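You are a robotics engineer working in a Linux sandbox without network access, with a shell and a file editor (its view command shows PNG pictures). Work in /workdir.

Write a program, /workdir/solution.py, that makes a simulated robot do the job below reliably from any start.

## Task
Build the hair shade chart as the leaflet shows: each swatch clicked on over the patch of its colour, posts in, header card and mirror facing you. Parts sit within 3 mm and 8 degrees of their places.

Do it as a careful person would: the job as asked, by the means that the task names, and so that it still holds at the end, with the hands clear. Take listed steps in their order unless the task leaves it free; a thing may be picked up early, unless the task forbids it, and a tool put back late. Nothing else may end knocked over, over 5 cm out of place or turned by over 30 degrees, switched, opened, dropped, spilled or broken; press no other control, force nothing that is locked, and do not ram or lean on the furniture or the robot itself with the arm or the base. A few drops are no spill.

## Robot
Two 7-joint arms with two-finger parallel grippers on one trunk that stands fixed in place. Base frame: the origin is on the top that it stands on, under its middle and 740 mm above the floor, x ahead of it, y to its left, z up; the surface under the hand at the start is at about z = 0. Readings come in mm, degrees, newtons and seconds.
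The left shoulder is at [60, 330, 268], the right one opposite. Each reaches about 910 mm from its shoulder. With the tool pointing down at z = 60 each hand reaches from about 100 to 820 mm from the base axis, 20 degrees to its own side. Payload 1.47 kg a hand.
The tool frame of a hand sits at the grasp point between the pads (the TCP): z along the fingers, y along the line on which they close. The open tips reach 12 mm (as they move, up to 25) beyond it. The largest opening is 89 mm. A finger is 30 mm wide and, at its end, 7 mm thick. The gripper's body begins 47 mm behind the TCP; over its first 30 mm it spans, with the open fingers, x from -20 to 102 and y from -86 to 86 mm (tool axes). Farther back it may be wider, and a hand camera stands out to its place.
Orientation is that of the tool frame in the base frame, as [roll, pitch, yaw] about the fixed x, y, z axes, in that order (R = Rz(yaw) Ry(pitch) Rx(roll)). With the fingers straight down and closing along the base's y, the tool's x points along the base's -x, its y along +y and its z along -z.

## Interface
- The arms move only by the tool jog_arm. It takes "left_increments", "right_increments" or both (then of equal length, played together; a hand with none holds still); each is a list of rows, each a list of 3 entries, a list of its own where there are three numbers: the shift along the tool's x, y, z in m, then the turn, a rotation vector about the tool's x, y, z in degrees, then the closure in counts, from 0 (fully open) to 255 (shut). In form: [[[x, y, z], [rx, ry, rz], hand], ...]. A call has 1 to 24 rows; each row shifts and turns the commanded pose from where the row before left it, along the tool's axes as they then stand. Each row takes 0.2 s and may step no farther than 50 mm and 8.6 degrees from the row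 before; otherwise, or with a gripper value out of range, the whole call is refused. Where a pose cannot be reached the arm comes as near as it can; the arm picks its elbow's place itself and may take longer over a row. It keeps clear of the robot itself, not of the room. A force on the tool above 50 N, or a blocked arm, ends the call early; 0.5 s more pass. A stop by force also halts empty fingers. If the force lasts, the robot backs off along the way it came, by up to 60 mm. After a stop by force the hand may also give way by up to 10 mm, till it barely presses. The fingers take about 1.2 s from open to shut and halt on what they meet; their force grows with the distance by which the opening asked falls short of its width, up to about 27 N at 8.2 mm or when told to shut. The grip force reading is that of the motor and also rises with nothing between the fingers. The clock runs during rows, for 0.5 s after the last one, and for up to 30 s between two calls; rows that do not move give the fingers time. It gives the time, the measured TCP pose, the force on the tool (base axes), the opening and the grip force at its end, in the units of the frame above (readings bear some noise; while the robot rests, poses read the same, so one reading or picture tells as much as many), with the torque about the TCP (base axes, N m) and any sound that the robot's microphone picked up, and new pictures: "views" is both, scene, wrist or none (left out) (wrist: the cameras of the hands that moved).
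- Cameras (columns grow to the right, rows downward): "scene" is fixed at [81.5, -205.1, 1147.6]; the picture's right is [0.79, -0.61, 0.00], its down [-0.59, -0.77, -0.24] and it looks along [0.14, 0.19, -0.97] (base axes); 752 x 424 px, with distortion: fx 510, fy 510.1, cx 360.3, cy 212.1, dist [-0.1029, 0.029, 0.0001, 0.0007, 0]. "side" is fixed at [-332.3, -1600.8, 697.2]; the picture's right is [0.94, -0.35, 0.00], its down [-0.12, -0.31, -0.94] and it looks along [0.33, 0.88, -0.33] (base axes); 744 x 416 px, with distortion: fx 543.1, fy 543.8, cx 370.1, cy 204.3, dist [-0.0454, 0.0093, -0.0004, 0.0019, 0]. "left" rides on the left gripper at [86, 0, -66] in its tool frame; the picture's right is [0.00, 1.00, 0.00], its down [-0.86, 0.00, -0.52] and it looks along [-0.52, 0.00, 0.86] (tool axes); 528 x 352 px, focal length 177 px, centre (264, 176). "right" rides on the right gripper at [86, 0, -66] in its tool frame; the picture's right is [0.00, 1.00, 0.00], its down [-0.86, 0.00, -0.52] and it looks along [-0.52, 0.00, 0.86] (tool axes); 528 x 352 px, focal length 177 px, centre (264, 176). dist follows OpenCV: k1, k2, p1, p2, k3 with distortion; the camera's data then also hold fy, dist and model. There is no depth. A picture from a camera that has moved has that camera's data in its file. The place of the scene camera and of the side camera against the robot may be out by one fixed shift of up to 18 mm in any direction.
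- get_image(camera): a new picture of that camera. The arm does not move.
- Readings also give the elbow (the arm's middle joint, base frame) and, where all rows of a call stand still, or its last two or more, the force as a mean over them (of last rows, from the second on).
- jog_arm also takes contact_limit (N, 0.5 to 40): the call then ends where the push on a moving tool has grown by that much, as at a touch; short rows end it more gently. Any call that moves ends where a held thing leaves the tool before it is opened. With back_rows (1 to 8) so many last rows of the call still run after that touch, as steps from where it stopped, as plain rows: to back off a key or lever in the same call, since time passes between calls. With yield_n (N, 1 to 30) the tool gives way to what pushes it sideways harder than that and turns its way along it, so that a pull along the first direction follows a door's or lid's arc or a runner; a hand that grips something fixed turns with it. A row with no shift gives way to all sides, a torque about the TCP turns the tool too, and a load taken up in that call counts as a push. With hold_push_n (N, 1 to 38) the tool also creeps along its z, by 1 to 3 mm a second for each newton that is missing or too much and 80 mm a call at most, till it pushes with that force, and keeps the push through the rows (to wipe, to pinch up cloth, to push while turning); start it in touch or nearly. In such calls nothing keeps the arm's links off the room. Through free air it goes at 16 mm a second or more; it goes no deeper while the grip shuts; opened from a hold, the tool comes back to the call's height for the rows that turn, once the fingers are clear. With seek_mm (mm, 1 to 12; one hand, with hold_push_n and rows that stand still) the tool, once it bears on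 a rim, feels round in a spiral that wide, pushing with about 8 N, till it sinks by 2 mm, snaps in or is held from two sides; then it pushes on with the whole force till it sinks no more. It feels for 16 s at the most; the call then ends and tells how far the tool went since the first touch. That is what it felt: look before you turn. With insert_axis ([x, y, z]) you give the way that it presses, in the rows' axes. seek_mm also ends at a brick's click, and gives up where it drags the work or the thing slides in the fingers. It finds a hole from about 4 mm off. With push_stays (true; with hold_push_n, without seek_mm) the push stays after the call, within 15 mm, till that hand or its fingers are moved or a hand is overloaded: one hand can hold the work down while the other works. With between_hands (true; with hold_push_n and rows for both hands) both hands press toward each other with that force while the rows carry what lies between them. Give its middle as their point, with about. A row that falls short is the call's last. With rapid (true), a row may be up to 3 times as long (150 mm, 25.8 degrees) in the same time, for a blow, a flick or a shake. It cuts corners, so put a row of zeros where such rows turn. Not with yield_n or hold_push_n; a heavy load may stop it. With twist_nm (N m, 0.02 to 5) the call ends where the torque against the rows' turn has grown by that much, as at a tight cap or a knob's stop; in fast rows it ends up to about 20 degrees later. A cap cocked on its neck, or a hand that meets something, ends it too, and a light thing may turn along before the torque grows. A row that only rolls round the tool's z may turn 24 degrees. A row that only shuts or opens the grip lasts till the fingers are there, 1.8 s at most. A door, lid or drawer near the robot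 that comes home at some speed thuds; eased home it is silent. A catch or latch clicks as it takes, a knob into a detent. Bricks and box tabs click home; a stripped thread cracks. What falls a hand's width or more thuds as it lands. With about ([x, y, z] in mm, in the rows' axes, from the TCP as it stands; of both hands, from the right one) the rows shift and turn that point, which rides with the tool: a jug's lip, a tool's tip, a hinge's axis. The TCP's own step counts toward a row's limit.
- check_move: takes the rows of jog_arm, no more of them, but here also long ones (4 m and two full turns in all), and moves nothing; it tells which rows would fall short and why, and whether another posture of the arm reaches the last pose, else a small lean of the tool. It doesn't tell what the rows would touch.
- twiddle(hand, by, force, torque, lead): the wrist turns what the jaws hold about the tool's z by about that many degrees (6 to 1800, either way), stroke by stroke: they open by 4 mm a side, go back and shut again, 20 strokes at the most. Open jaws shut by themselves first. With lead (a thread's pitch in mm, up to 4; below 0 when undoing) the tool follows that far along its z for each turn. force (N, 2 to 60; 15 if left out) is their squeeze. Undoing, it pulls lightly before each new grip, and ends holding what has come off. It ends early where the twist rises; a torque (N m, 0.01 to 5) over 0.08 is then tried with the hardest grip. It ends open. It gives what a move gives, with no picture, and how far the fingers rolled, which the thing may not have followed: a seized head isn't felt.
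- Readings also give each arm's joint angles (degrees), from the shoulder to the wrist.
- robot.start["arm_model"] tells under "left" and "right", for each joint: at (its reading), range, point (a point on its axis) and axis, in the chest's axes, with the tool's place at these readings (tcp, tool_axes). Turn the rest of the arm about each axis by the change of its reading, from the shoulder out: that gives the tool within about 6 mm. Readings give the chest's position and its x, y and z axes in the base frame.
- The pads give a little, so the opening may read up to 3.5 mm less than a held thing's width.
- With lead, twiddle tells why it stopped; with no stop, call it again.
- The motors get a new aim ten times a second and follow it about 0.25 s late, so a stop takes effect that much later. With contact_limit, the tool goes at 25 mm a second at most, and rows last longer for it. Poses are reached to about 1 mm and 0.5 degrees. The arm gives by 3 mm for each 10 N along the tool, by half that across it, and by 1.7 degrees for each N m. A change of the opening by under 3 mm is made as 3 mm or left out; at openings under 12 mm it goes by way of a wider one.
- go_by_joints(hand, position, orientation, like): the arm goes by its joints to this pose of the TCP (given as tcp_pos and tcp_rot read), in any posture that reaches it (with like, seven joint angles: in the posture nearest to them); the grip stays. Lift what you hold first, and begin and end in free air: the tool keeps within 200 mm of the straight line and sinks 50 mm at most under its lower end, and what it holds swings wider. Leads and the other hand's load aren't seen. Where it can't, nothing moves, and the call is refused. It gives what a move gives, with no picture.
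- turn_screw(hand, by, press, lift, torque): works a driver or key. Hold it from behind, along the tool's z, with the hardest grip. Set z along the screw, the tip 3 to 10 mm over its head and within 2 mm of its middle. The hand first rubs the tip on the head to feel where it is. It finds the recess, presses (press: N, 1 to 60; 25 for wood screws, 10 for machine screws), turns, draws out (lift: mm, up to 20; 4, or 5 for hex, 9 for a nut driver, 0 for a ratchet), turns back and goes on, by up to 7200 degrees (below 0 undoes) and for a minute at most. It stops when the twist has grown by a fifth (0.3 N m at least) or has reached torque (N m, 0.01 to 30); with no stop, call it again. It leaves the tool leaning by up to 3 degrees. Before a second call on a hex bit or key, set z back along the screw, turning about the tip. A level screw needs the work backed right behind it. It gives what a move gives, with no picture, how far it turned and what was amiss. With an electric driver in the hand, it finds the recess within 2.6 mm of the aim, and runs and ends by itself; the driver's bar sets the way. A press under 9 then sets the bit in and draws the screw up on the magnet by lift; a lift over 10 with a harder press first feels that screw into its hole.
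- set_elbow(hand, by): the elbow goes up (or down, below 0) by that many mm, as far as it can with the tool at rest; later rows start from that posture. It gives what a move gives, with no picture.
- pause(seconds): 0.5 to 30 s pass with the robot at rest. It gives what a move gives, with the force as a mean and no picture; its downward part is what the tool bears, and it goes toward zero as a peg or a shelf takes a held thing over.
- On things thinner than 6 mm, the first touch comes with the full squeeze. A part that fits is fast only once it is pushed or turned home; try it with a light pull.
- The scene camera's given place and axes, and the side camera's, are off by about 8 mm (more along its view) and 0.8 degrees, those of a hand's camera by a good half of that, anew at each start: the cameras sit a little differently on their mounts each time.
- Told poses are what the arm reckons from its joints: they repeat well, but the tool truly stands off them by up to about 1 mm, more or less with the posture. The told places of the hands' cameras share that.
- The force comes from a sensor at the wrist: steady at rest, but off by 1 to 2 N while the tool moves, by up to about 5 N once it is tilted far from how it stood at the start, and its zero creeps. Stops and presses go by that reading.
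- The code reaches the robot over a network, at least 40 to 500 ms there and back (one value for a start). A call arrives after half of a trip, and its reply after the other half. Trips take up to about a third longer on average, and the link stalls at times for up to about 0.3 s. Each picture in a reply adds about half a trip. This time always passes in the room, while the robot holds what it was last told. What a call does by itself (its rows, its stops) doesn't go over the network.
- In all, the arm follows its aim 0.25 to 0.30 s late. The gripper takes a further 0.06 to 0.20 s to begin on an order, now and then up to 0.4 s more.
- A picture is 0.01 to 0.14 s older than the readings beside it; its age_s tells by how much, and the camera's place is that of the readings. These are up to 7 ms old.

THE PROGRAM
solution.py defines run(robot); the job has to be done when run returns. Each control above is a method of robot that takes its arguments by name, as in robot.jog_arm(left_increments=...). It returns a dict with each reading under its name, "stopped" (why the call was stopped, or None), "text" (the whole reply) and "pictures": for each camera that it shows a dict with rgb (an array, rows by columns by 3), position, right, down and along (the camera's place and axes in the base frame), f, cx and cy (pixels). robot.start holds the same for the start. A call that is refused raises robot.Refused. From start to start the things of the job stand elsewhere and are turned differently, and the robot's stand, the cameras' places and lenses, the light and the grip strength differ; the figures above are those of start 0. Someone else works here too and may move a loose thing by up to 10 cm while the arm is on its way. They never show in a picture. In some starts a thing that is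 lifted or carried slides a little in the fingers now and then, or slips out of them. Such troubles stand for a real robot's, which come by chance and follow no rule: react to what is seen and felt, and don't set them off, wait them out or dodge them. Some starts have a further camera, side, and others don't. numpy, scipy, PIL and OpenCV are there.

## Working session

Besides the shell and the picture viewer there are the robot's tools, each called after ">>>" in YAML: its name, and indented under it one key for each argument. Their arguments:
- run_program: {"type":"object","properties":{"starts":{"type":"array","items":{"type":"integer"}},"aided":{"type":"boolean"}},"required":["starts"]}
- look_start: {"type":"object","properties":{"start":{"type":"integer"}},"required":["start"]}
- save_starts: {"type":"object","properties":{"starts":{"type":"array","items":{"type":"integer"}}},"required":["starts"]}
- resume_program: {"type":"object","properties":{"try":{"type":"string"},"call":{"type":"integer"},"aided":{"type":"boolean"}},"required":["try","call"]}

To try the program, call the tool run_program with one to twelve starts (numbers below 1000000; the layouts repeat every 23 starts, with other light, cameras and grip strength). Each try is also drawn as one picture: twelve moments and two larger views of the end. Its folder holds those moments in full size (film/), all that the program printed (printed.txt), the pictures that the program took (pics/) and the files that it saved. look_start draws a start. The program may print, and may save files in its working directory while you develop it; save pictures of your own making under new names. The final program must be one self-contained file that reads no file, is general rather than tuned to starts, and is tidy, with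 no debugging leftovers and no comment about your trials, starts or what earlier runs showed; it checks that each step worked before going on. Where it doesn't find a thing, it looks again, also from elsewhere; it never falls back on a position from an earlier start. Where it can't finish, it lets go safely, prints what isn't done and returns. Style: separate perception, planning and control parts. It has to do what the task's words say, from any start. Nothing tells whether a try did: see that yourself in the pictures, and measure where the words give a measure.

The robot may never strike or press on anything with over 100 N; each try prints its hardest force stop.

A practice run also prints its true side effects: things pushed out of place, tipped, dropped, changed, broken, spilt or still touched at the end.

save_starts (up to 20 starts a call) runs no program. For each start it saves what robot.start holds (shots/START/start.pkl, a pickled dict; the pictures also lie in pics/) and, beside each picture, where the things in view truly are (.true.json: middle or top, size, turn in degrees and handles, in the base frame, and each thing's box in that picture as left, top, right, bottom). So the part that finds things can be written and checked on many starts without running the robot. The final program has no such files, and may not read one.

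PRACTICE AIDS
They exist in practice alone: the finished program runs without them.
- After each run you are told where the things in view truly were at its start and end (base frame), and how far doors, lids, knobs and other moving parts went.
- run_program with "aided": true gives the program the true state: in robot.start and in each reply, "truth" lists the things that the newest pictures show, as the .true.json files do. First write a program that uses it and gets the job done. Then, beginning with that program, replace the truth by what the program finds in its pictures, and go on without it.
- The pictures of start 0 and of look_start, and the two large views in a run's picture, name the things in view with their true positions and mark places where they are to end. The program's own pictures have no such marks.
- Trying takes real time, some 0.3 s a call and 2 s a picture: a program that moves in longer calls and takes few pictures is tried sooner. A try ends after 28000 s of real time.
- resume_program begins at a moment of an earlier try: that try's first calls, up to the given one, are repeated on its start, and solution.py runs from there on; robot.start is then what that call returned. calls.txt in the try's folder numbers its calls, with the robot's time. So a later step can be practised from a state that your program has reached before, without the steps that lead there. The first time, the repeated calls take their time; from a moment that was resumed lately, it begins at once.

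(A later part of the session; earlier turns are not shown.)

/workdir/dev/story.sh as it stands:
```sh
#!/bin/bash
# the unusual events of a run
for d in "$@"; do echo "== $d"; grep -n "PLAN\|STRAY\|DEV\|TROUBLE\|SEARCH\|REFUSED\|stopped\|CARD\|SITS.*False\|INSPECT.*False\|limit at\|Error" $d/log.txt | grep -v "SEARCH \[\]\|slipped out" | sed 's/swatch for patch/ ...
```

>>> run_program:
  starts: [140,143,147,148,149,150,151,152,153,154,155,156]

```text
start 140: the program ran to its end; ended at 1255 s after 548 calls; force stops 0; side effects: none; picture: runs/039_start140/film.png
truly, at the start (base frame, mm): grooved post middle [313.0, -41.0, 52.0], turned 36.0 degrees; grooved post middle [308.0, -223.0, 52.0], turned -92.0 degrees; header card middle [689.0, 315.0, 47.0], turned -135.0 degrees; small mirror middle [91.0, -92.0, 47.0], turned -168.0 degrees; black hair swatch middle [33.0, 203.0, 9.0], turned 116.0 degrees; brown hair swatch middle [575.0, 385.0, 9.0], turned 18.0 degrees; gold hair swatch middle [10.0, -209.0, 9.0], turned -61.0 degrees; silver hair swatch middle [475.0, 445.0, 9.0], turned 13.0 degrees; purple hair swatch middle [245.0, 322.0, 9.0], turned 154.0 degrees; red hair swatch middle [580.0, 480.0, 9.0], turned 65.0 degrees; orange hair swatch middle [380.0, 440.0, 9.0], turned 63.0 degrees; pink hair swatch middle [214.0, -178.0, 9.0], turned -163.0 degrees; leaflet middle [615.0, -1.0, 133.0], turned -134.0 degrees
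truly, at the end (base frame, mm): grooved post middle [523.0, 187.0, 58.0], turned 45.0 degrees; grooved post middle [365.0, 29.0, 58.0], turned 45.0 degrees; header card middle [444.0, 108.0, 84.0], turned -135.0 degrees; small mirror middle [277.0, 114.0, 53.0], turned -135.0 degrees; black hair swatch middle [452.0, 239.0, 27.0], turned -133.0 degrees; brown hair swatch middle [415.0, 202.0, 27.0], turned -135.0 degrees; gold hair swatch middle [377.0, 164.0, 27.0], turned -135.0 degrees; silver hair swatch middle [338.0, 125.0, 27.0], turned -135.0 degrees; purple hair swatch middle [388.0, 305.0, 27.0], turned -135.0 degrees; red hair swatch middle [350.0, 267.0, 27.0], turned -135.0 degrees; orange hair swatch middle [312.0, 229.0, 27.0], turned -135.0 degrees; pink hair swatch middle [273.0, 191.0, 27.0], turned -135.0 degrees; leaflet middle [615.0, -1.0, 133.0], turned -134.0 degrees; sealed tint gloves carton middle [233.0, -446.0, 45.0], turned -127.0 degrees
The chart is built.

start 143: the program ran to its end; ended at 684 s after 393 calls; force stops 0; side effects: none; picture: runs/039_start143/film.png
truly, at the start (base frame, mm): grooved post middle [222.0, 14.0, 52.0], turned -79.0 degrees; grooved post middle [341.0, -201.0, 52.0], turned -49.0 degrees; header card middle [689.0, 315.0, 47.0], turned -135.0 degrees; small mirror middle [168.0, -206.0, 47.0], turned 87.0 degrees; black hair swatch middle [-62.0, 119.0, 9.0], turned 108.0 degrees; brown hair swatch middle [438.0, 369.0, 9.0], turned -135.0 degrees; gold hair swatch middle [105.0, 207.0, 9.0], turned 21.0 degrees; silver hair swatch middle [588.0, 536.0, 9.0], turned -77.0 degrees; purple hair swatch middle [120.0, -7.0, 9.0], turned 124.0 degrees; red hair swatch middle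 [603.0, 338.0, 9.0], turned -74.0 degrees; orange hair swatch middle [234.0, 474.0, 9.0], turned 95.0 degrees; pink hair swatch middle [68.0, -137.0, 9.0], turned -134.0 degrees; leaflet middle [536.0, -33.0, 133.0], turned -132.0 degrees
truly, at the end (base frame, mm): grooved post middle [523.0, 187.0, 58.0], turned -135.0 degrees; grooved post middle [364.0, 28.0, 58.0], turned -135.0 degrees; header card middle [444.0, 109.0, 84.0], turned -135.0 degrees; small mirror middle [278.0, 113.0, 53.0], turned -135.0 degrees; black hair swatch middle [453.0, 240.0, 27.0], turned -135.0 degrees; brown hair swatch middle [415.0, 202.0, 27.0], turned -135.0 degrees; gold hair swatch middle [377.0, 164.0, 27.0], turned -135.0 degrees; silver hair swatch middle [339.0, 126.0, 27.0], turned -135.0 degrees; purple hair swatch middle [388.0, 305.0, 27.0], turned -135.0 degrees; red hair swatch middle [350.0, 267.0, 27.0], turned -135.0 degrees; orange hair swatch middle [311.0, 229.0, 27.0], turned -135.0 degrees; pink hair swatch middle [273.0, 190.0, 27.0], turned -135.0 degrees; leaflet middle [536.0, -33.0, 133.0], turned -132.0 degrees
The chart is built.

start 147: the program ran to its end; ended at 805 s after 358 calls; force stops 0; side effects: none; picture: runs/039_start147/film.png
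truly, at the start (base frame, mm): grooved post middle [217.0, -306.0, 52.0], turned -143.0 degrees; grooved post middle [480.0, -218.0, 52.0], turned -173.0 degrees; header card middle [415.0, 460.0, 47.0], turned -90.0 degrees; small mirror middle [380.0, -314.0, 47.0], turned -38.0 degrees; black hair swatch middle [116.0, 109.0, 9.0], turned 169.0 degrees; brown hair swatch middle [294.0, 405.0, 9.0], turned -29.0 degrees; gold hair swatch middle [270.0, -77.0, 9.0], turned -66.0 degrees; silver hair swatch middle [182.0, 488.0, 9.0], turned -153.0 degrees; purple hair swatch middle [333.0, -151.0, 9.0], turned 97.0 degrees; red hair swatch middle [202.0, 319.0, 9.0], turned -142.0 degrees; orange hair swatch middle [331.0, 574.0, 9.0], turned 155.0 degrees; pink hair swatch middle [121.0, -154.0, 9.0], turned 6.0 degrees; leaflet middle [582.0, 37.0, 133.0], turned -97.0 degrees; sealed tint gloves carton middle [630.0, -400.0, 45.0], turned -82.0 degrees
truly, at the end (base frame, mm): grooved post middle [387.0, 28.0, 58.0], turned -90.0 degrees; grooved post middle [387.0, 252.0, 58.0], turned 90.0 degrees; header card middle [387.0, 139.0, 84.0], turned -90.0 degrees; small mirror middle [265.0, 27.0, 53.0], turned -90.0 degrees; black hair swatch middle [300.0, 240.0, 27.0], turned -90.0 degrees; brown hair swatch middle [300.0, 186.0, 27.0], turned -90.0 degrees; gold hair swatch middle [300.0, 132.0, 27.0], turned -90.0 degrees; silver hair swatch middle [300.0, 78.0, 27.0], turned -90.0 degrees; purple hair swatch middle [208.0, 240.0, 27.0], turned -90.0 degrees; red hair swatch middle [208.0, 186.0, 27.0], turned -90.0 degrees; orange hair swatch middle [208.0, 132.0, 27.0], turned -90.0 degrees; pink hair swatch middle [208.0, 78.0, 27.0], turned -90.0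 degrees; leaflet middle [582.0, 37.0, 133.0], turned -97.0 degrees
The chart is built.

start 148: the program ran to its end; ended at 899 s after 457 calls; force stops 0; side effects: none; picture: runs/039_start148/film.png
truly, at the start (base frame, mm): grooved post middle [452.0, -370.0, 52.0], turned -144.0 degrees; grooved post middle [258.0, -303.0, 52.0], turned 36.0 degrees; header card middle [465.0, 360.0, 47.0], turned -90.0 degrees; small mirror middle [434.0, -267.0, 47.0], turned -144.0 degrees; black hair swatch middle [150.0, -142.0, 9.0], turned -13.0 degrees; brown hair swatch middle [373.0, 298.0, 9.0], turned 63.0 degrees; gold hair swatch middle [69.0, -224.0, 9.0], turned -27.0 degrees; silver hair swatch middle [275.0, 216.0, 9.0], turned -110.0 degrees; purple hair swatch middle [264.0, -400.0, 9.0], turned -10.0 degrees; red hair swatch middle [376.0, 422.0, 9.0], turned -12.0 degrees; orange hair swatch middle [431.0, 445.0, 9.0], turned 8.0 degrees; pink hair swatch middle [502.0, -82.0, 9.0], turned -174.0 degrees; leaflet middle [657.0, 54.0, 133.0], turned -89.0 degrees; sealed tint gloves carton middle [680.0, -500.0, 45.0], turned -82.0 degrees
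truly, at the end (base frame, mm): grooved post middle [437.0, -72.0, 58.0], turned 90.0 degrees; grooved post middle [437.0, 152.0, 58.0], turned -90.0 degrees; header card middle [437.0, 39.0, 84.0], turned -90.0 degrees; small mirror middle [316.0, -73.0, 53.0], turned -90.0 degrees; black hair swatch middle [350.0, 140.0, 27.0], turned -90.0 degrees; brown hair swatch middle [350.0, 86.0, 27.0], turned -90.0 degrees; gold hair swatch middle [350.0, 32.0, 27.0], turned -90.0 degrees; silver hair swatch middle [351.0, -22.0, 27.0], turned -89.0 degrees; purple hair swatch middle [258.0, 140.0, 27.0], turned -90.0 degrees; red hair swatch middle [258.0, 86.0, 27.0], turned -90.0 degrees; orange hair swatch middle [258.0, 32.0, 27.0], turned -90.0 degrees; pink hair swatch middle [259.0, -22.0, 27.0], turned -90.0 degrees; leaflet middle [657.0, 54.0, 133.0], turned -89.0 degrees
The chart is built.

start 149: the program ran to its end; ended at 767 s after 367 calls; force stops 0; side effects: none; picture: runs/039_start149/film.png
truly, at the start (base frame, mm): grooved post middle [168.0, -6.0, 52.0], turned 134.0 degrees; grooved post middle [472.0, 11.0, 52.0], turned -27.0 degrees; header card middle [465.0, 510.0, 47.0], turned -90.0 degrees; small mirror middle [543.0, -89.0, 47.0], turned -39.0 degrees; black hair swatch middle [174.0, -191.0, 9.0], turned -166.0 degrees; brown hair swatch middle [86.0, 458.0, 9.0], turned 171.0 degrees; gold hair swatch middle [134.0, 109.0, 9.0], turned 138.0 degrees; silver hair swatch middle [278.0, 500.0, 9.0], turned -122.0 degrees; purple hair swatch middle [432.0, -185.0, 9.0], turned -106.0 degrees; red hair swatch middle [89.0, 589.0, 9.0], turned -79.0 degrees; orange hair swatch middle [361.0, 584.0, 9.0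], turned -174.0 degrees; pink hair swatch middle [267.0, -22.0, 9.0], turned 35.0 degrees; leaflet middle [615.0, 225.0, 133.0], turned -92.0 degrees
truly, at the end (base frame, mm): grooved post middle [438.0, 78.0, 58.0], turned -90.0 degrees; grooved post middle [437.0, 302.0, 58.0], turned 90.0 degrees; header card middle [437.0, 190.0, 84.0], turned -90.0 degrees; small mirror middle [315.0, 77.0, 53.0], turned -90.0 degrees; black hair swatch middle [351.0, 290.0, 27.0], turned -90.0 degrees; brown hair swatch middle [350.0, 236.0, 27.0], turned -90.0 degrees; gold hair swatch middle [350.0, 182.0, 27.0], turned -90.0 degrees; silver hair swatch middle [350.0, 128.0, 27.0], turned -90.0 degrees; purple hair swatch middle [258.0, 290.0, 27.0], turned -90.0 degrees; red hair swatch middle [259.0, 236.0, 27.0], turned -89.0 degrees; orange hair swatch middle [258.0, 182.0, 27.0], turned -90.0 degrees; pink hair swatch middle [258.0, 128.0, 27.0], turned -90.0 degrees; leaflet middle [615.0, 225.0, 133.0], turned -92.0 degrees
The chart is built.

start 150: the program ran to its end; ended at 936 s after 493 calls; force stops 0; side effects: none; picture: runs/039_start150/film.png
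truly, at the start (base frame, mm): grooved post middle [381.0, -136.0, 52.0], turned -80.0 degrees; grooved post middle [346.0, -276.0, 52.0], turned 27.0 degrees; header card middle [415.0, 460.0, 47.0], turned -90.0 degrees; small mirror middle [243.0, -230.0, 47.0], turned 134.0 degrees; black hair swatch middle [20.0, -117.0, 9.0], turned 22.0 degrees; brown hair swatch middle [227.0, 390.0, 9.0], turned 133.0 degrees; gold hair swatch middle [300.0, -100.0, 9.0], turned -179.0 degrees; purple hair swatch middle [437.0, -270.0, 9.0], turned -49.0 degrees; red hair swatch middle [206.0, 593.0, 9.0], turned 68.0 degrees; orange hair swatch middle [32.0, 214.0, 9.0], turned 120.0 degrees; pink hair swatch middle [327.0, -387.0, 9.0], turned -77.0 degrees; leaflet middle [592.0, 164.0, 133.0], turned -84.0 degrees
truly, at the end (base frame, mm): grooved post middle [387.0, 253.0, 58.0], turned -90.0 degrees; grooved post middle [387.0, 28.0, 58.0], turned 90.0 degrees; header card middle [387.0, 140.0, 84.0], turned -90.0 degrees; small mirror middle [265.0, 26.0, 53.0], turned -90.0 degrees; black hair swatch middle [300.0, 240.0, 27.0], turned -90.0 degrees; brown hair swatch middle [300.0, 186.0, 27.0], turned -90.0 degrees; gold hair swatch middle [300.0, 132.0, 27.0], turned -90.0 degrees; silver hair swatch middle [300.0, 78.0, 27.0], turned -90.0 degrees; purple hair swatch middle [208.0, 240.0, 27.0], turned -90.0 degrees; red hair swatch middle [208.0, 186.0, 27.0], turned -91.0 degrees; orange hair swatch middle [208.0, 132.0, 27.0], turned -90.0 degrees; pink hair swatch middle [208.0, 78.0, 27.0], turned -91.0 degrees; leaflet middle [592.0, 164.0, 133.0], turned -84.0 degrees
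The chart is built.

start 151: the program ran to its end; ended at 764 s after 368 calls; force stops 0; side effects: none; picture: runs/039_start151/film.png
truly, at the start (base frame, mm): grooved post middle [381.0, -255.0, 52.0], turned 40.0 degrees; grooved post middle [164.0, -337.0, 52.0], turned -141.0 degrees; header card middle [465.0, 410.0, 47.0], turned -90.0 degrees; small mirror middle [531.0, -269.0, 47.0], turned 170.0 degrees; black hair swatch middle [255.0, -235.0, 9.0], turned -159.0 degrees; brown hair swatch middle [318.0, 324.0, 9.0], turned -26.0 degrees; gold hair swatch middle [143.0, 36.0, 9.0], turned -149.0 degrees; silver hair swatch middle [94.0, 430.0, 9.0], turned -5.0 degrees; purple hair swatch middle [337.0, -127.0, 9.0], turned 79.0 degrees; red hair swatch middle [273.0, 539.0, 9.0], turned -101.0 degrees; orange hair swatch middle [98.0, 167.0, 9.0], turned -74.0 degrees; pink hair swatch middle [389.0, -345.0, 9.0], turned -13.0 degrees; leaflet middle [652.0, 8.0, 133.0], turned -87.0 degrees
truly, at the end (base frame, mm): grooved post middle [437.0, 203.0, 58.0], turned -90.0 degrees; grooved post middle [437.0, -22.0, 58.0], turned 90.0 degrees; header card middle [437.0, 91.0, 84.0], turned -90.0 degrees; small mirror middle [315.0, -23.0, 53.0], turned -90.0 degrees; black hair swatch middle [350.0, 190.0, 27.0], turned -90.0 degrees; brown hair swatch middle [350.0, 136.0, 27.0], turned -90.0 degrees; gold hair swatch middle [350.0, 82.0, 27.0], turned -90.0 degrees; silver hair swatch middle [350.0, 28.0, 27.0], turned -90.0 degrees; purple hair swatch middle [258.0, 190.0, 27.0], turned -90.0 degrees; red hair swatch middle [258.0, 136.0, 27.0], turned -90.0 degrees; orange hair swatch middle [258.0, 82.0, 27.0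], turned -90.0 degrees; pink hair swatch middle [258.0, 28.0, 27.0], turned -90.0 degrees; leaflet middle [652.0, 8.0, 133.0], turned -87.0 degrees
The chart is built.

start 152: the program ran to its end; ended at 588 s after 329 calls; force stops 0; side effects: none; picture: runs/039_start152/film.png
truly, at the start (base frame, mm): grooved post middle [479.0, -119.0, 52.0], turned -180.0 degrees; grooved post middle [438.0, -173.0, 52.0], turned 16.0 degrees; header card middle [465.0, 410.0, 47.0], turned -90.0 degrees; small mirror middle [390.0, -345.0, 47.0], turned 117.0 degrees; black hair swatch middle [328.0, -123.0, 9.0], turned -60.0 degrees; brown hair swatch middle [120.0, 150.0, 9.0], turned 9.0 degrees; gold hair swatch middle [348.0, -444.0, 9.0], turned 27.0 degrees; silver hair swatch middle [283.0, 492.0, 9.0], turned -82.0 degrees; purple hair swatch middle [145.0, -84.0, 9.0], turned -7.0 degrees; red hair swatch middle [154.0, 248.0, 9.0], turned -136.0 degrees; orange hair swatch middle [311.0, 415.0, 9.0], turned -29.0 degrees; pink hair swatch middle [377.0, -246.0, 9.0], turned -77.0 degrees; leaflet middle [641.0, 26.0, 133.0], turned -83.0 degrees; sealed tint gloves carton middle [680.0, -450.0, 45.0], turned -82.0 degrees; sealed cotton pads carton middle [680.0, -730.0, 45.0], turned -89.0 degrees
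truly, at the end (base frame, mm): grooved post middle [437.0, 202.0, 58.0], turned 90.0 degrees; grooved post middle [437.0, -22.0, 58.0], turned -90.0 degrees; header card middle [437.0, 89.0, 84.0], turned -90.0 degrees; small mirror middle [315.0, -23.0, 53.0], turned -90.0 degrees; black hair swatch middle [350.0, 190.0, 27.0], turned -90.0 degrees; brown hair swatch middle [350.0, 136.0, 27.0], turned -90.0 degrees; gold hair swatch middle [350.0, 82.0, 27.0], turned -90.0 degrees; silver hair swatch middle [350.0, 28.0, 27.0], turned -90.0 degrees; purple hair swatch middle [258.0, 190.0, 27.0], turned -90.0 degrees; red hair swatch middle [258.0, 136.0, 27.0], turned -90.0 degrees; orange hair swatch middle [259.0, 82.0, 27.0], turned -90.0 degrees; pink hair swatch middle [258.0, 28.0, 27.0], turned -90.0 degrees; leaflet middle [641.0, 26.0, 133.0], turned -83.0 degrees
The chart is built.

start 153: the program ran to its end; ended at 754 s after 370 calls; force stops 0; side effects: none; picture: runs/039_start153/film.png
truly, at the start (base frame, mm): grooved post middle [297.0, -165.0, 52.0], turned -39.0 degrees; grooved post middle [457.0, -98.0, 52.0], turned 63.0 degrees; header card middle [465.0, 410.0, 47.0], turned -90.0 degrees; small mirror middle [150.0, -55.0, 47.0], turned 176.0 degrees; black hair swatch middle [152.0, 90.0, 9.0], turned -28.0 degrees; brown hair swatch middle [596.0, 414.0, 9.0], turned 160.0 degrees; gold hair swatch middle [461.0, -219.0, 9.0], turned -178.0 degrees; silver hair swatch middle [403.0, 394.0, 9.0], turned -13.0 degrees; purple hair swatch middle [591.0, -175.0, 9.0], turned 47.0 degrees; red hair swatch middle [210.0, 319.0, 9.0], turned -15.0 degrees; orange hair swatch middle [506.0, 127.0, 9.0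], turned -8.0 degrees; pink hair swatch middle [432.0, -319.0, 9.0], turned -74.0 degrees; leaflet middle [652.0, 102.0, 133.0], turned -92.0 degrees
truly, at the end (base frame, mm): grooved post middle [437.0, -22.0, 58.0], turned 90.0 degrees; grooved post middle [437.0, 203.0, 58.0], turned -90.0 degrees; header card middle [437.0, 90.0, 84.0], turned -90.0 degrees; small mirror middle [316.0, -23.0, 53.0], turned -90.0 degrees; black hair swatch middle [350.0, 190.0, 27.0], turned -90.0 degrees; brown hair swatch middle [350.0, 136.0, 27.0], turned -90.0 degrees; gold hair swatch middle [350.0, 82.0, 27.0], turned -90.0 degrees; silver hair swatch middle [350.0, 28.0, 27.0], turned -90.0 degrees; purple hair swatch middle [258.0, 190.0, 27.0], turned -89.0 degrees; red hair swatch middle [258.0, 136.0, 27.0], turned -90.0 degrees; orange hair swatch middle [258.0, 82.0, 27.0], turned -90.0 degrees; pink hair swatch middle [258.0, 28.0, 27.0], turned -89.0 degrees; leaflet middle [652.0, 102.0, 133.0], turned -92.0 degrees
The chart is built.

start 154: the program ran to its end; ended at 535 s after 313 calls; force stops 0; side effects: none; picture: runs/039_start154/film.png
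truly, at the start (base frame, mm): grooved post middle [358.0, -185.0, 52.0], turned -48.0 degrees; grooved post middle [326.0, -479.0, 52.0], turned -11.0 degrees; header card middle [465.0, 310.0, 47.0], turned -90.0 degrees; small mirror middle [385.0, -400.0, 47.0], turned -41.0 degrees; black hair swatch middle [503.0, -392.0, 9.0], turned 143.0 degrees; brown hair swatch middle [342.0, 211.0, 9.0], turned -46.0 degrees; gold hair swatch middle [278.0, -242.0, 9.0], turned 146.0 degrees; silver hair swatch middle [367.0, 309.0, 9.0], turned -30.0 degrees; purple hair swatch middle [536.0, -535.0, 9.0], turned 55.0 degrees; red hair swatch middle [258.0, 459.0, 9.0], turned 137.0 degrees; orange hair swatch middle [246.0, 199.0, 9.0], turned 102.0 degrees; pink hair swatch middle [130.0, -90.0, 9.0], turned -118.0 degrees; leaflet middle [596.0, -66.0, 133.0], turned -94.0 degrees; sealed tint gloves carton middle [680.0, -550.0, 45.0], turned -82.0 degrees
truly, at the end (base frame, mm): grooved post middle [437.0, 102.0, 58.0], turned 90.0 degrees; grooved post middle [437.0, -122.0, 58.0], turned -90.0 degrees; header card middle [437.0, -10.0, 84.0], turned -90.0 degrees; small mirror middle [316.0, -123.0, 53.0], turned -90.0 degrees; black hair swatch middle [350.0, 90.0, 27.0], turned -90.0 degrees; brown hair swatch middle [350.0, 36.0, 27.0], turned -90.0 degrees; gold hair swatch middle [351.0, -18.0, 27.0], turned -90.0 degrees; silver hair swatch middle [351.0, -72.0, 27.0], turned -90.0 degrees; purple hair swatch middle [258.0, 90.0, 27.0], turned -90.0 degrees; red hair swatch middle [258.0, 36.0, 27.0], turned -89.0 degrees; orange hair swatch middle [259.0, -18.0, 27.0], turned -90.0 degrees; pink hair swatch middle [259.0, -72.0, 27.0], turned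 -90.0 degrees; leaflet middle [596.0, -66.0, 133.0], turned -94.0 degrees
The chart is built.

start 155: the program ran to its end; ended at 761 s after 362 calls; force stops 0; side effects: none; picture: runs/039_start155/film.png
truly, at the start (base frame, mm): grooved post middle [215.0, -436.0, 52.0], turned 5.0 degrees; grooved post middle [458.0, -463.0, 52.0], turned -31.0 degrees; header card middle [465.0, 310.0, 47.0], turned -90.0 degrees; small mirror middle [174.0, -183.0, 47.0], turned 142.0 degrees; black hair swatch middle [66.0, -178.0, 9.0], turned 130.0 degrees; brown hair swatch middle [390.0, 192.0, 9.0], turned 146.0 degrees; gold hair swatch middle [311.0, -256.0, 9.0], turned -171.0 degrees; silver hair swatch middle [307.0, 307.0, 9.0], turned -29.0 degrees; purple hair swatch middle [167.0, -307.0, 9.0], turned 104.0 degrees; red hair swatch middle [558.0, 374.0, 9.0], turned -96.0 degrees; orange hair swatch middle [603.0, 266.0, 9.0], turned -119.0 degrees; pink hair swatch middle [300.0, -378.0, 9.0], turned -35.0 degrees; leaflet middle [627.0, -40.0, 133.0], turned -81.0 degrees
truly, at the end (base frame, mm): grooved post middle [437.0, 102.0, 58.0], turned 90.0 degrees; grooved post middle [437.0, -122.0, 58.0], turned 90.0 degrees; header card middle [437.0, -10.0, 84.0], turned -90.0 degrees; small mirror middle [315.0, -123.0, 53.0], turned -90.0 degrees; black hair swatch middle [350.0, 90.0, 27.0], turned -90.0 degrees; brown hair swatch middle [350.0, 36.0, 27.0], turned -90.0 degrees; gold hair swatch middle [351.0, -18.0, 27.0], turned -90.0 degrees; silver hair swatch middle [351.0, -72.0, 27.0], turned -90.0 degrees; purple hair swatch middle [258.0, 90.0, 27.0], turned -90.0 degrees; red hair swatch middle [258.0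, 36.0, 27.0], turned -90.0 degrees; orange hair swatch middle [259.0, -18.0, 27.0], turned -90.0 degrees; pink hair swatch middle [259.0, -72.0, 27.0], turned -90.0 degrees; leaflet middle [627.0, -40.0, 133.0], turned -81.0 degrees
The chart is built.

start 156: the program ran to its end; ended at 738 s after 360 calls; force stops 0; side effects: none; picture: runs/039_start156/film.png
truly, at the start (base frame, mm): grooved post middle [496.0, -107.0, 52.0], turned -108.0 degrees; grooved post middle [250.0, -235.0, 52.0], turned 179.0 degrees; header card middle [465.0, 410.0, 47.0], turned -90.0 degrees; small mirror middle [176.0, -365.0, 47.0], turned 83.0 degrees; black hair swatch middle [158.0, -24.0, 9.0], turned 31.0 degrees; brown hair swatch middle [541.0, 395.0, 9.0], turned -139.0 degrees; gold hair swatch middle [317.0, -151.0, 9.0], turned -64.0 degrees; silver hair swatch middle [233.0, 300.0, 9.0], turned 176.0 degrees; purple hair swatch middle [473.0, -224.0, 9.0], turned -116.0 degrees; red hair swatch middle [548.0, 534.0, 9.0], turned 78.0 degrees; orange hair swatch middle [362.0, 495.0, 9.0], turned 145.0 degrees; pink hair swatch middle [401.0, -311.0, 9.0], turned 75.0 degrees; leaflet middle [651.0, -30.0, 133.0], turned -93.0 degrees
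truly, at the end (base frame, mm): grooved post middle [437.0, 203.0, 58.0], turned 90.0 degrees; grooved post middle [437.0, -22.0, 58.0], turned 90.0 degrees; header card middle [437.0, 90.0, 84.0], turned -90.0 degrees; small mirror middle [315.0, -23.0, 53.0], turned -89.0 degrees; black hair swatch middle [350.0, 190.0, 27.0], turned -90.0 degrees; brown hair swatch middle [350.0, 136.0, 27.0], turned -90.0 degrees; gold hair swatch middle [350.0, 82.0, 27.0], turned -90.0 degrees; silver hair swatch middle [350.0, 28.0, 27.0], turned -90.0 degrees; purple hair swatch middle [258.0, 190.0, 27.0], turned -90.0 degrees; red hair swatch middle [258.0, 136.0, 27.0], turned -90.0 degrees; orange hair swatch middle [258.0, 82.0, 27.0], turned -90.0 degrees; pink hair swatch middle [258.0, 28.0, 27.0], turned -91.0 degrees; leaflet middle [651.0, -30.0, 133.0], turned -93.0 degrees
The chart is built.
```

```bash
cd /workdir && dev/story.sh runs/039_* | head -120; for d in runs/039_*; do echo $d $(grep -c "slipped out" $d/log.txt); done
```

```text
== runs/039_start140
38:CARD [689.5 315.2   3.8] h-135.0 t0.7
71:TROUBLE the fingers did not close on the sw 1
76:SEARCH ['sw 1']
94:STRAY sw 1 [-56.6 244.4   0. ] h130.7 t0.0 [0.0, 0.0, 1.0] 0.86 
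97:TROUBLE there is no clear way for the right arm
98:SEARCH ['sw 1']
109:STRAY sw 1 [-56.5 245.3   0. ] h130.7 t0.0 [0.0, 0.0, 1.0] 0.7 
125:REFUSED it found no way there; nothing moved [283.  458.6 684.4] (array([-121.3,  -26.3,   -0.4,   65.8,  -15. ,  112.7,   18.7]), array([-27.8, -
127:REFUSED it found no way there; nothing moved [283.  458.6 684.4] (array([-71.8, -26.3,  -1.3,  65.7,  -9.4, 113. ,  10.8]), array([-27.8, -26.1,  
129:REFUSED it found no way there; nothing moved [283.  458.6 684.4] (array([-48.1, -25.8,  -1.5,  65.1,  -6.1, 113.5,   6.2]), array([-27.8, -26.1,  
131:REFUSED it found no way there; nothing moved [119.7  76.5 690. ] (array([-37.5, -26.1,   2.5,  65.3,   3.6, 113.3,  -2.6]), array([ 62.3, -26.1,  
132:REFUSED it found no way there; nothing moved [297.1 226.9 686.4] (array([-37.5, -26.1,   2.5,  65.3,   3.6, 113.3,  -2.6]), array([ 12.4, -26.1,  
133:REFUSED it found no way there; nothing moved [119.7  76.5 690. ] (array([-37.5, -26.1,   2.5,  65.3,   3.6, 113.3,  -2.6]), array([ 62.3, -26.1,  
134:REFUSED it found no way there; nothing moved [297.1 226.9 686.4] (array([-37.5, -26.1,   2.5,  65.3,   3.6, 113.3,  -2.6]), array([ 12.4, -26.1,  
135:REFUSED it found no way there; nothing moved [119.7  76.5 690. ] (array([-37.5, -26.1,   2.5,  65.3,   3.6, 113.3,  -2.6]), array([ 62.3, -26.1,  
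138:REFUSED it found no way there; nothing moved [ 59.7  76.5 630. ] (array([-49.2, -35.4,  11. ,  58.4,  85.9, 151.4, -51.4]), array([ 90., -40.,   0
139:REFUSED it found no way there; nothing moved [ 70.3 115.2 669.9] (array([-49.2, -35.4,  11. ,  58.4,  85.9, 151.4, -51.4]), array([ 20.4, -37.7,  
140:REFUSED it found no way there; nothing moved [ 59.7  76.5 630. ] (array([-49.2, -35.4,  11. ,  58.4,  85.9, 151.4, -51.4]), array([ 90., -40.,   0
141:REFUSED it found no way there; nothing moved [ 70.3 115.2 669.9] (array([-49.2, -35.4,  11. ,  58.4,  85.9, 151.4, -51.4]), array([ 20.4, -37.7,  
142:REFUSED it found no way there; nothing moved [ 59.7  76.5 630. ] (array([-49.2, -35.4,  11. ,  58.4,  85.9, 151.4, -51.4]), array([ 90., -40.,   0
150:TROUBLE the left arm cannot get to where it should
159:SEARCH ['sw 1']
168:REFUSED it found no way there; nothing moved [ 45.2 212.7 267.5] (array([-44.3, -45. ,  -0.4, 124.9,  -0.6, 100.2,   1.2]), array([ 66.5, -63.9,  
170:REFUSED it found no way there; nothing moved [ 45.2 212.7 267.5] (array([ 11.7, -54.6,  -0.2, 139.8,   6.3, 103.6,  20.4]), array([ 66.5, -63.9,  
172:REFUSED it found no way there; nothing moved [ 45.2 212.7 267.5] (array([ 37.5, -59.3,   0.9, 147.1,  10.4, 105.5,  28.3]), array([ 66.5, -63.9,  
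175:TROUBLE the left arm cannot get to where it should
176:REFUSED it found no way there; nothing moved [-36.2 259.7 285. ] (array([ 56.9, -60.9, -10.1, 147.4,   3.9, 103.6,  42.2]), array([139.7, -78.4,  
178:REFUSED it found no way there; nothing moved [-36.2 259.7 285. ] (array([ 97.7, -69.6,  -4.5, 151.3,   3.1, 103.1,  75.8]), array([139.7, -78.4,  
180:REFUSED it found no way there; nothing moved [-36.2 259.7 285. ] (array([122.4, -73.9,  -3.6, 153.3,   1.2, 102.6,  96. ]), array([139.7, -78.4,  
186:STRAY sw 1 [-58.4 245.6   0. ] h131.3 t0.0 [0.0, 0.0, 1.0] 0.75 
197:STRAY sw 1 [-58.3 245.8   0. ] h130.6 t0.0 [0.0, 0.0, 1.0] 0.68 
255:  #177 546s go l [551.7 358.4  86.3] w 0.0  [-24.  17.  -1. -20.   1.   3.  98.] stopped (left hand): the held thing left the tool; the commanded 
256:TROUBLE the left arm was stopped on its way
261:SEARCH ['sw 2']
272:STRAY sw 2 [560.2 372.7   0. ] h3.2 t0.0 [0.0, 0.0, 1.0] 0.75 
282:STRAY sw 2 [560.2 372.9   0. ] h3.1 t0.0 [0.0, 0.0, 1.0] 0.82 
718:PLAN header card [689.5 315.2   3.8] h-135.0 t0.7 left grip 5 lean 0 0  c1.6 -> [443.3 108.6  41.5] h-135.0 t0.0
== runs/039_start143
38:CARD [688.2 315.2   3.8] h-135.0 t0.6
231:PLAN sw 7 [209.3 471.6   0. ] h95.1 t0.0 left grip 26 lean 28 28  c7.6 -> [271.2 397.6   0. ] h140.1 t0.0
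348:  #234 415s go l [524.  187.5 148. ] w 0.0   stopped (left hand): the held thing left the tool; the commanded pose  
349:TROUBLE the left arm was stopped on its way
354:SEARCH ['post']
365:STRAY post [509.1 169.5  17.9] h38.1 t0.3 [0.0, 0.0, 1.0] 0.93 
375:STRAY post [509.1 169.5  17.8] h37.9 t0.3 [0.0, 0.0, 1.0] 0.94 
376:PLAN post [509.1 169.5  17.8] h37.9 t0.3 left grip 20 lean 0 0 TAIL c3.8 -> [556.9 356.4   0. ] h37.9 t0.0
392:SEARCH ['post']
403:STRAY post [557.8 354.6   0. ] h37.4 t0.0 [0.0, 0.0, 1.0] 0.92 
505:PLAN header card [688.2 315.2   3.8] h-135.0 t0.6 left grip 5 lean 0 0  c1.6 -> [443.4 108.3  41.5] h-135.0 t0.0
== runs/039_start147
41:CARD [416.  460.1   3.8] h-90.0 t0.7
196:PLAN sw 6 [217.2 301.3   0. ] h-141.6 t0.0 right grip 0 lean 14 14 DRAG c3.2 -> [217.2 381.3   0. ] h-141.6 t0.0
209:SEARCH ['sw 6']
223:STRAY sw 6 [219.6 365.5   0. ] h-142.8 t0.0 [0.0, 0.0, 1.0] 0.75 
233:STRAY sw 6 [219.5 365.5   0. ] h-142.9 t0.0 [0.0, 0.0, 1.0] 0.77 
460:PLAN header card [416.  460.1   3.8] h-90.0 t0.7 left grip 5 lean 0 0  c0.9 -> [386.7 140.2  41.5] h-90.0 t0.0
== runs/039_start148
39:CARD [469.  358.6   3.9] h-90.0 t3.2
134:  #101 211s go l [367.6  10.2  98.9] w 0.0   stopped (left hand): the held thing left the tool; the commanded pose  
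135:TROUBLE the left arm was stopped on its way
140:SEARCH ['sw 3']
154:STRAY sw 3 [345.4 -14.9  18.1] h-56.1 t0.4 [0.01, 0.0, 1.0] 0.91 
164:STRAY sw 3 [345.3 -14.9  18.2] h-56.1 t0.3 [0.01, 0.0, 1.0] 0.89 
165:PLAN sw 3 [345.3 -14.9  18.2] h-56.1 t0.3 right grip 26 lean 0 0 TAIL c10.3 -> [135.5  85.9   0.1] h-56.1 t0.0
180:SEARCH ['sw 3']
196:STRAY sw 3 [134.2  85.8   0. ] h-56.0 t0.0 [0.0, 0.0, 1.0] 0.94 
224:PLAN sw 4 [297.5 206.3   0. ] h-110.0 t0.0 right grip 0 lean 0 0 DRAG c1.5 -> [266.9 280.2   0. ] h-110.0 t0.0
237:SEARCH ['sw 4']
249:STRAY sw 4 [270.3 272.1   0. ] h-109.8 t0.0 [0.0, 0.0, 1.0] 0.92 
261:TROUBLE the fingers did not close on the sw 4
266:SEARCH ['sw 4']
278:STRAY sw 4 [362.3 284.3   0. ] h-116.7 t0.0 [0.0, 0.0, 1.0] 0.97 
387:PLAN sw 7 [427.9 468.    0. ] h6.7 t0.0 left grip 0 lean 0 0 DRAG c7.5 -> [347.9 468.    0. ] h6.7 t0.0
400:SEARCH ['sw 7']
411:STRAY sw 7 [359.9 471.7   0. ] h7.3 t0.0 [0.0, 0.0, 1.0] 0.91 
608:PLAN header card [469.  358.6   3.9] h-90.0 t3.2 left grip 5 lean 3 0  c1.0 -> [436.9  39.9  41.5] h-90.0 t0.0
== runs/039_start149
38:CARD [466.1 509.3   4. ] h-90.1 t0.5
91:PLAN sw 2 [ 80.8 434.7   0. ] h169.3 t0.0 left grip 0 lean 40 40 DRAG c18.2 -> [137.4 491.3   0. ] h169.3 t0.0
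104:SEARCH ['sw 2']
115:STRAY sw 2 [105.8 456.7   0. ] h171.4 t0.0 [0.0, 0.0, 1.0] 0.9 
116:PLAN sw 2 [105.8 456.7   0. ] h171.4 t0.0 left grip 26 lean 28 28  c17.9 -> [254.2 383.2   0.1] h171.4 t0.0
131:PLAN sw 2 [254.2 383.2   0.1] h171.4 t0.0 right grip 26 lean 14 14  c3.4 -> [375.3 235.9  18. ] h-90.0 t0.0
199:TROUBLE the fingers did not close on the sw 4
204:SEARCH ['sw 4']
215:STRAY sw 4 [338.6 406.7   0. ] h-119.9 t0.0 [0.0, 0.0, 1.0] 0.89 
478:PLAN header card [466.1 509.3   4. ] h-90.1 t0.5 left grip 5 lean 0 0  c1.1 -> [437.3 189.9  41.5] h-90.0 t0.0
== runs/039_start150
40:CARD [416.5 460.1   3.8] h-89.9 t1.0
61:PLAN sw 1 [ 10.9 -95.7   0. ] h22.1 t0.0 left grip 26 lean 14 14  c2.6 -> [112.8 -67.    0.1] h22.1 t0.0
84:PLAN sw 1 [112.8 -67.    0.1] h22.1 t0.0 left grip 26 lean 0 0  c6.6 -> [325.1 239.5  18. ] h-90.0 t0.0
110:PLAN sw 2 [209.  372.6   0. ] h133.0 t0.0 left grip 26 lean 28 28  c14.6 -> [284.1 373.6   0. ] h133.0 t0.0
181:PLAN sw 4 [ 40.  457.4   0. ] h-19.9 t0.0 left grip 0 lean 40 40 DRAG c14.5 -> [  9.4 531.4   0. ] h-19.9 t0.0
195:SEARCH ['sw 4']
206:STRAY sw 4 [ 23.  495.3   0. ] h-19.0 t0.0 [0.0, 0.0, 1.0] 0.82 
349:SEARCH ['sw 8']
364:STRAY sw 8 [201.4  93.1  18.3] h-96.8 t1.0 [-0.02, 0.01, 1.0] 0.91 
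375:STRAY sw 8 [201.4  92.8  18.2] h-97.1 t0.4 [0.0, 0.01, 1.0] 0.91 
376:PLAN sw 8 [201.4  92.8  18.2] h-97.1 t0.4 right grip 26 lean 0 0 TAIL c21.0 -> [116.3  87.3   0. ] h-97.1 t0.0
393:SEARCH ['sw 8']
408:STRAY sw 8 [116.5  86.7   0. ] h-96.9 t0.0 [0.0, 0.0, 1.0] 0.82 
522:  #362 706s go l [393.4   8.6 149.6] w 0.0  [  6.   3.  -4.  -4.   0.   1. -14.] stopped (left hand): the held thing left the tool; the commanded 
523:TROUBLE the left arm was stopped on its way
528:SEARCH ['post']
539:STRAY post [394.7 -67.4  17. ] h42.7 t85.8 [-0.0, 1.0, -0.07] 0.94 
550:STRAY post [394.8 -67.6  16.6] h42.8 t85.9 [-0.0, 1.0, -0.07] 0.94 
551:PLAN post [394.8 -67.6  16.6] h42.8 t85.9 left grip 20 lean 25 69 TAIL c28.8 -> [ 512.  -149.7    0. ] h87.8 t0.0
567:SEARCH ['post']
581:STRAY post [ 516.8 -149.9    0. ] h88.8 t0.0 [0.0, 0.0, 1.0] 0.93 
647:PLAN header card [416.5 460.1   3.8] h-89.9 t1.0 left grip 5 lean 0 0  c0.9 -> [387.  139.5  41.5] h-90.0 t0.0
== runs/039_start151
40:CARD [465.7 411.1   4.1] h-90.0 t0.7
164:  #119 263s go l [393.8 306.2 138.6] w 0.0  [-50. -22.   8.  23.   2.  -0. -15.] stopped (left hand): the held thing left the tool; the commanded 
165:TROUBLE the left arm was stopped on its way
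170:SEARCH ['sw 4']
181:STRAY sw 4 [369.6 352.5   0. ] h-42.1 t0.0 [0.0, 0.0, 1.0] 0.94 
249:  #175 384s go l [360.2 391.4  88.6] w 0.0  [-44.   5.   0.  -3. -17.  -0. -41.] stopped (left hand): the held thing left the tool; the commanded 
250:TROUBLE the left arm was stopped on its way
255:SEARCH ['sw 6']
runs/039_start140 4
runs/039_start143 2
runs/039_start147 0
runs/039_start148 4
runs/039_start149 2
runs/039_start150 5
runs/039_start151 4
runs/039_start152 0
runs/039_start153 2
runs/039_start154 0
runs/039_start155 0
runs/039_start156 2
```

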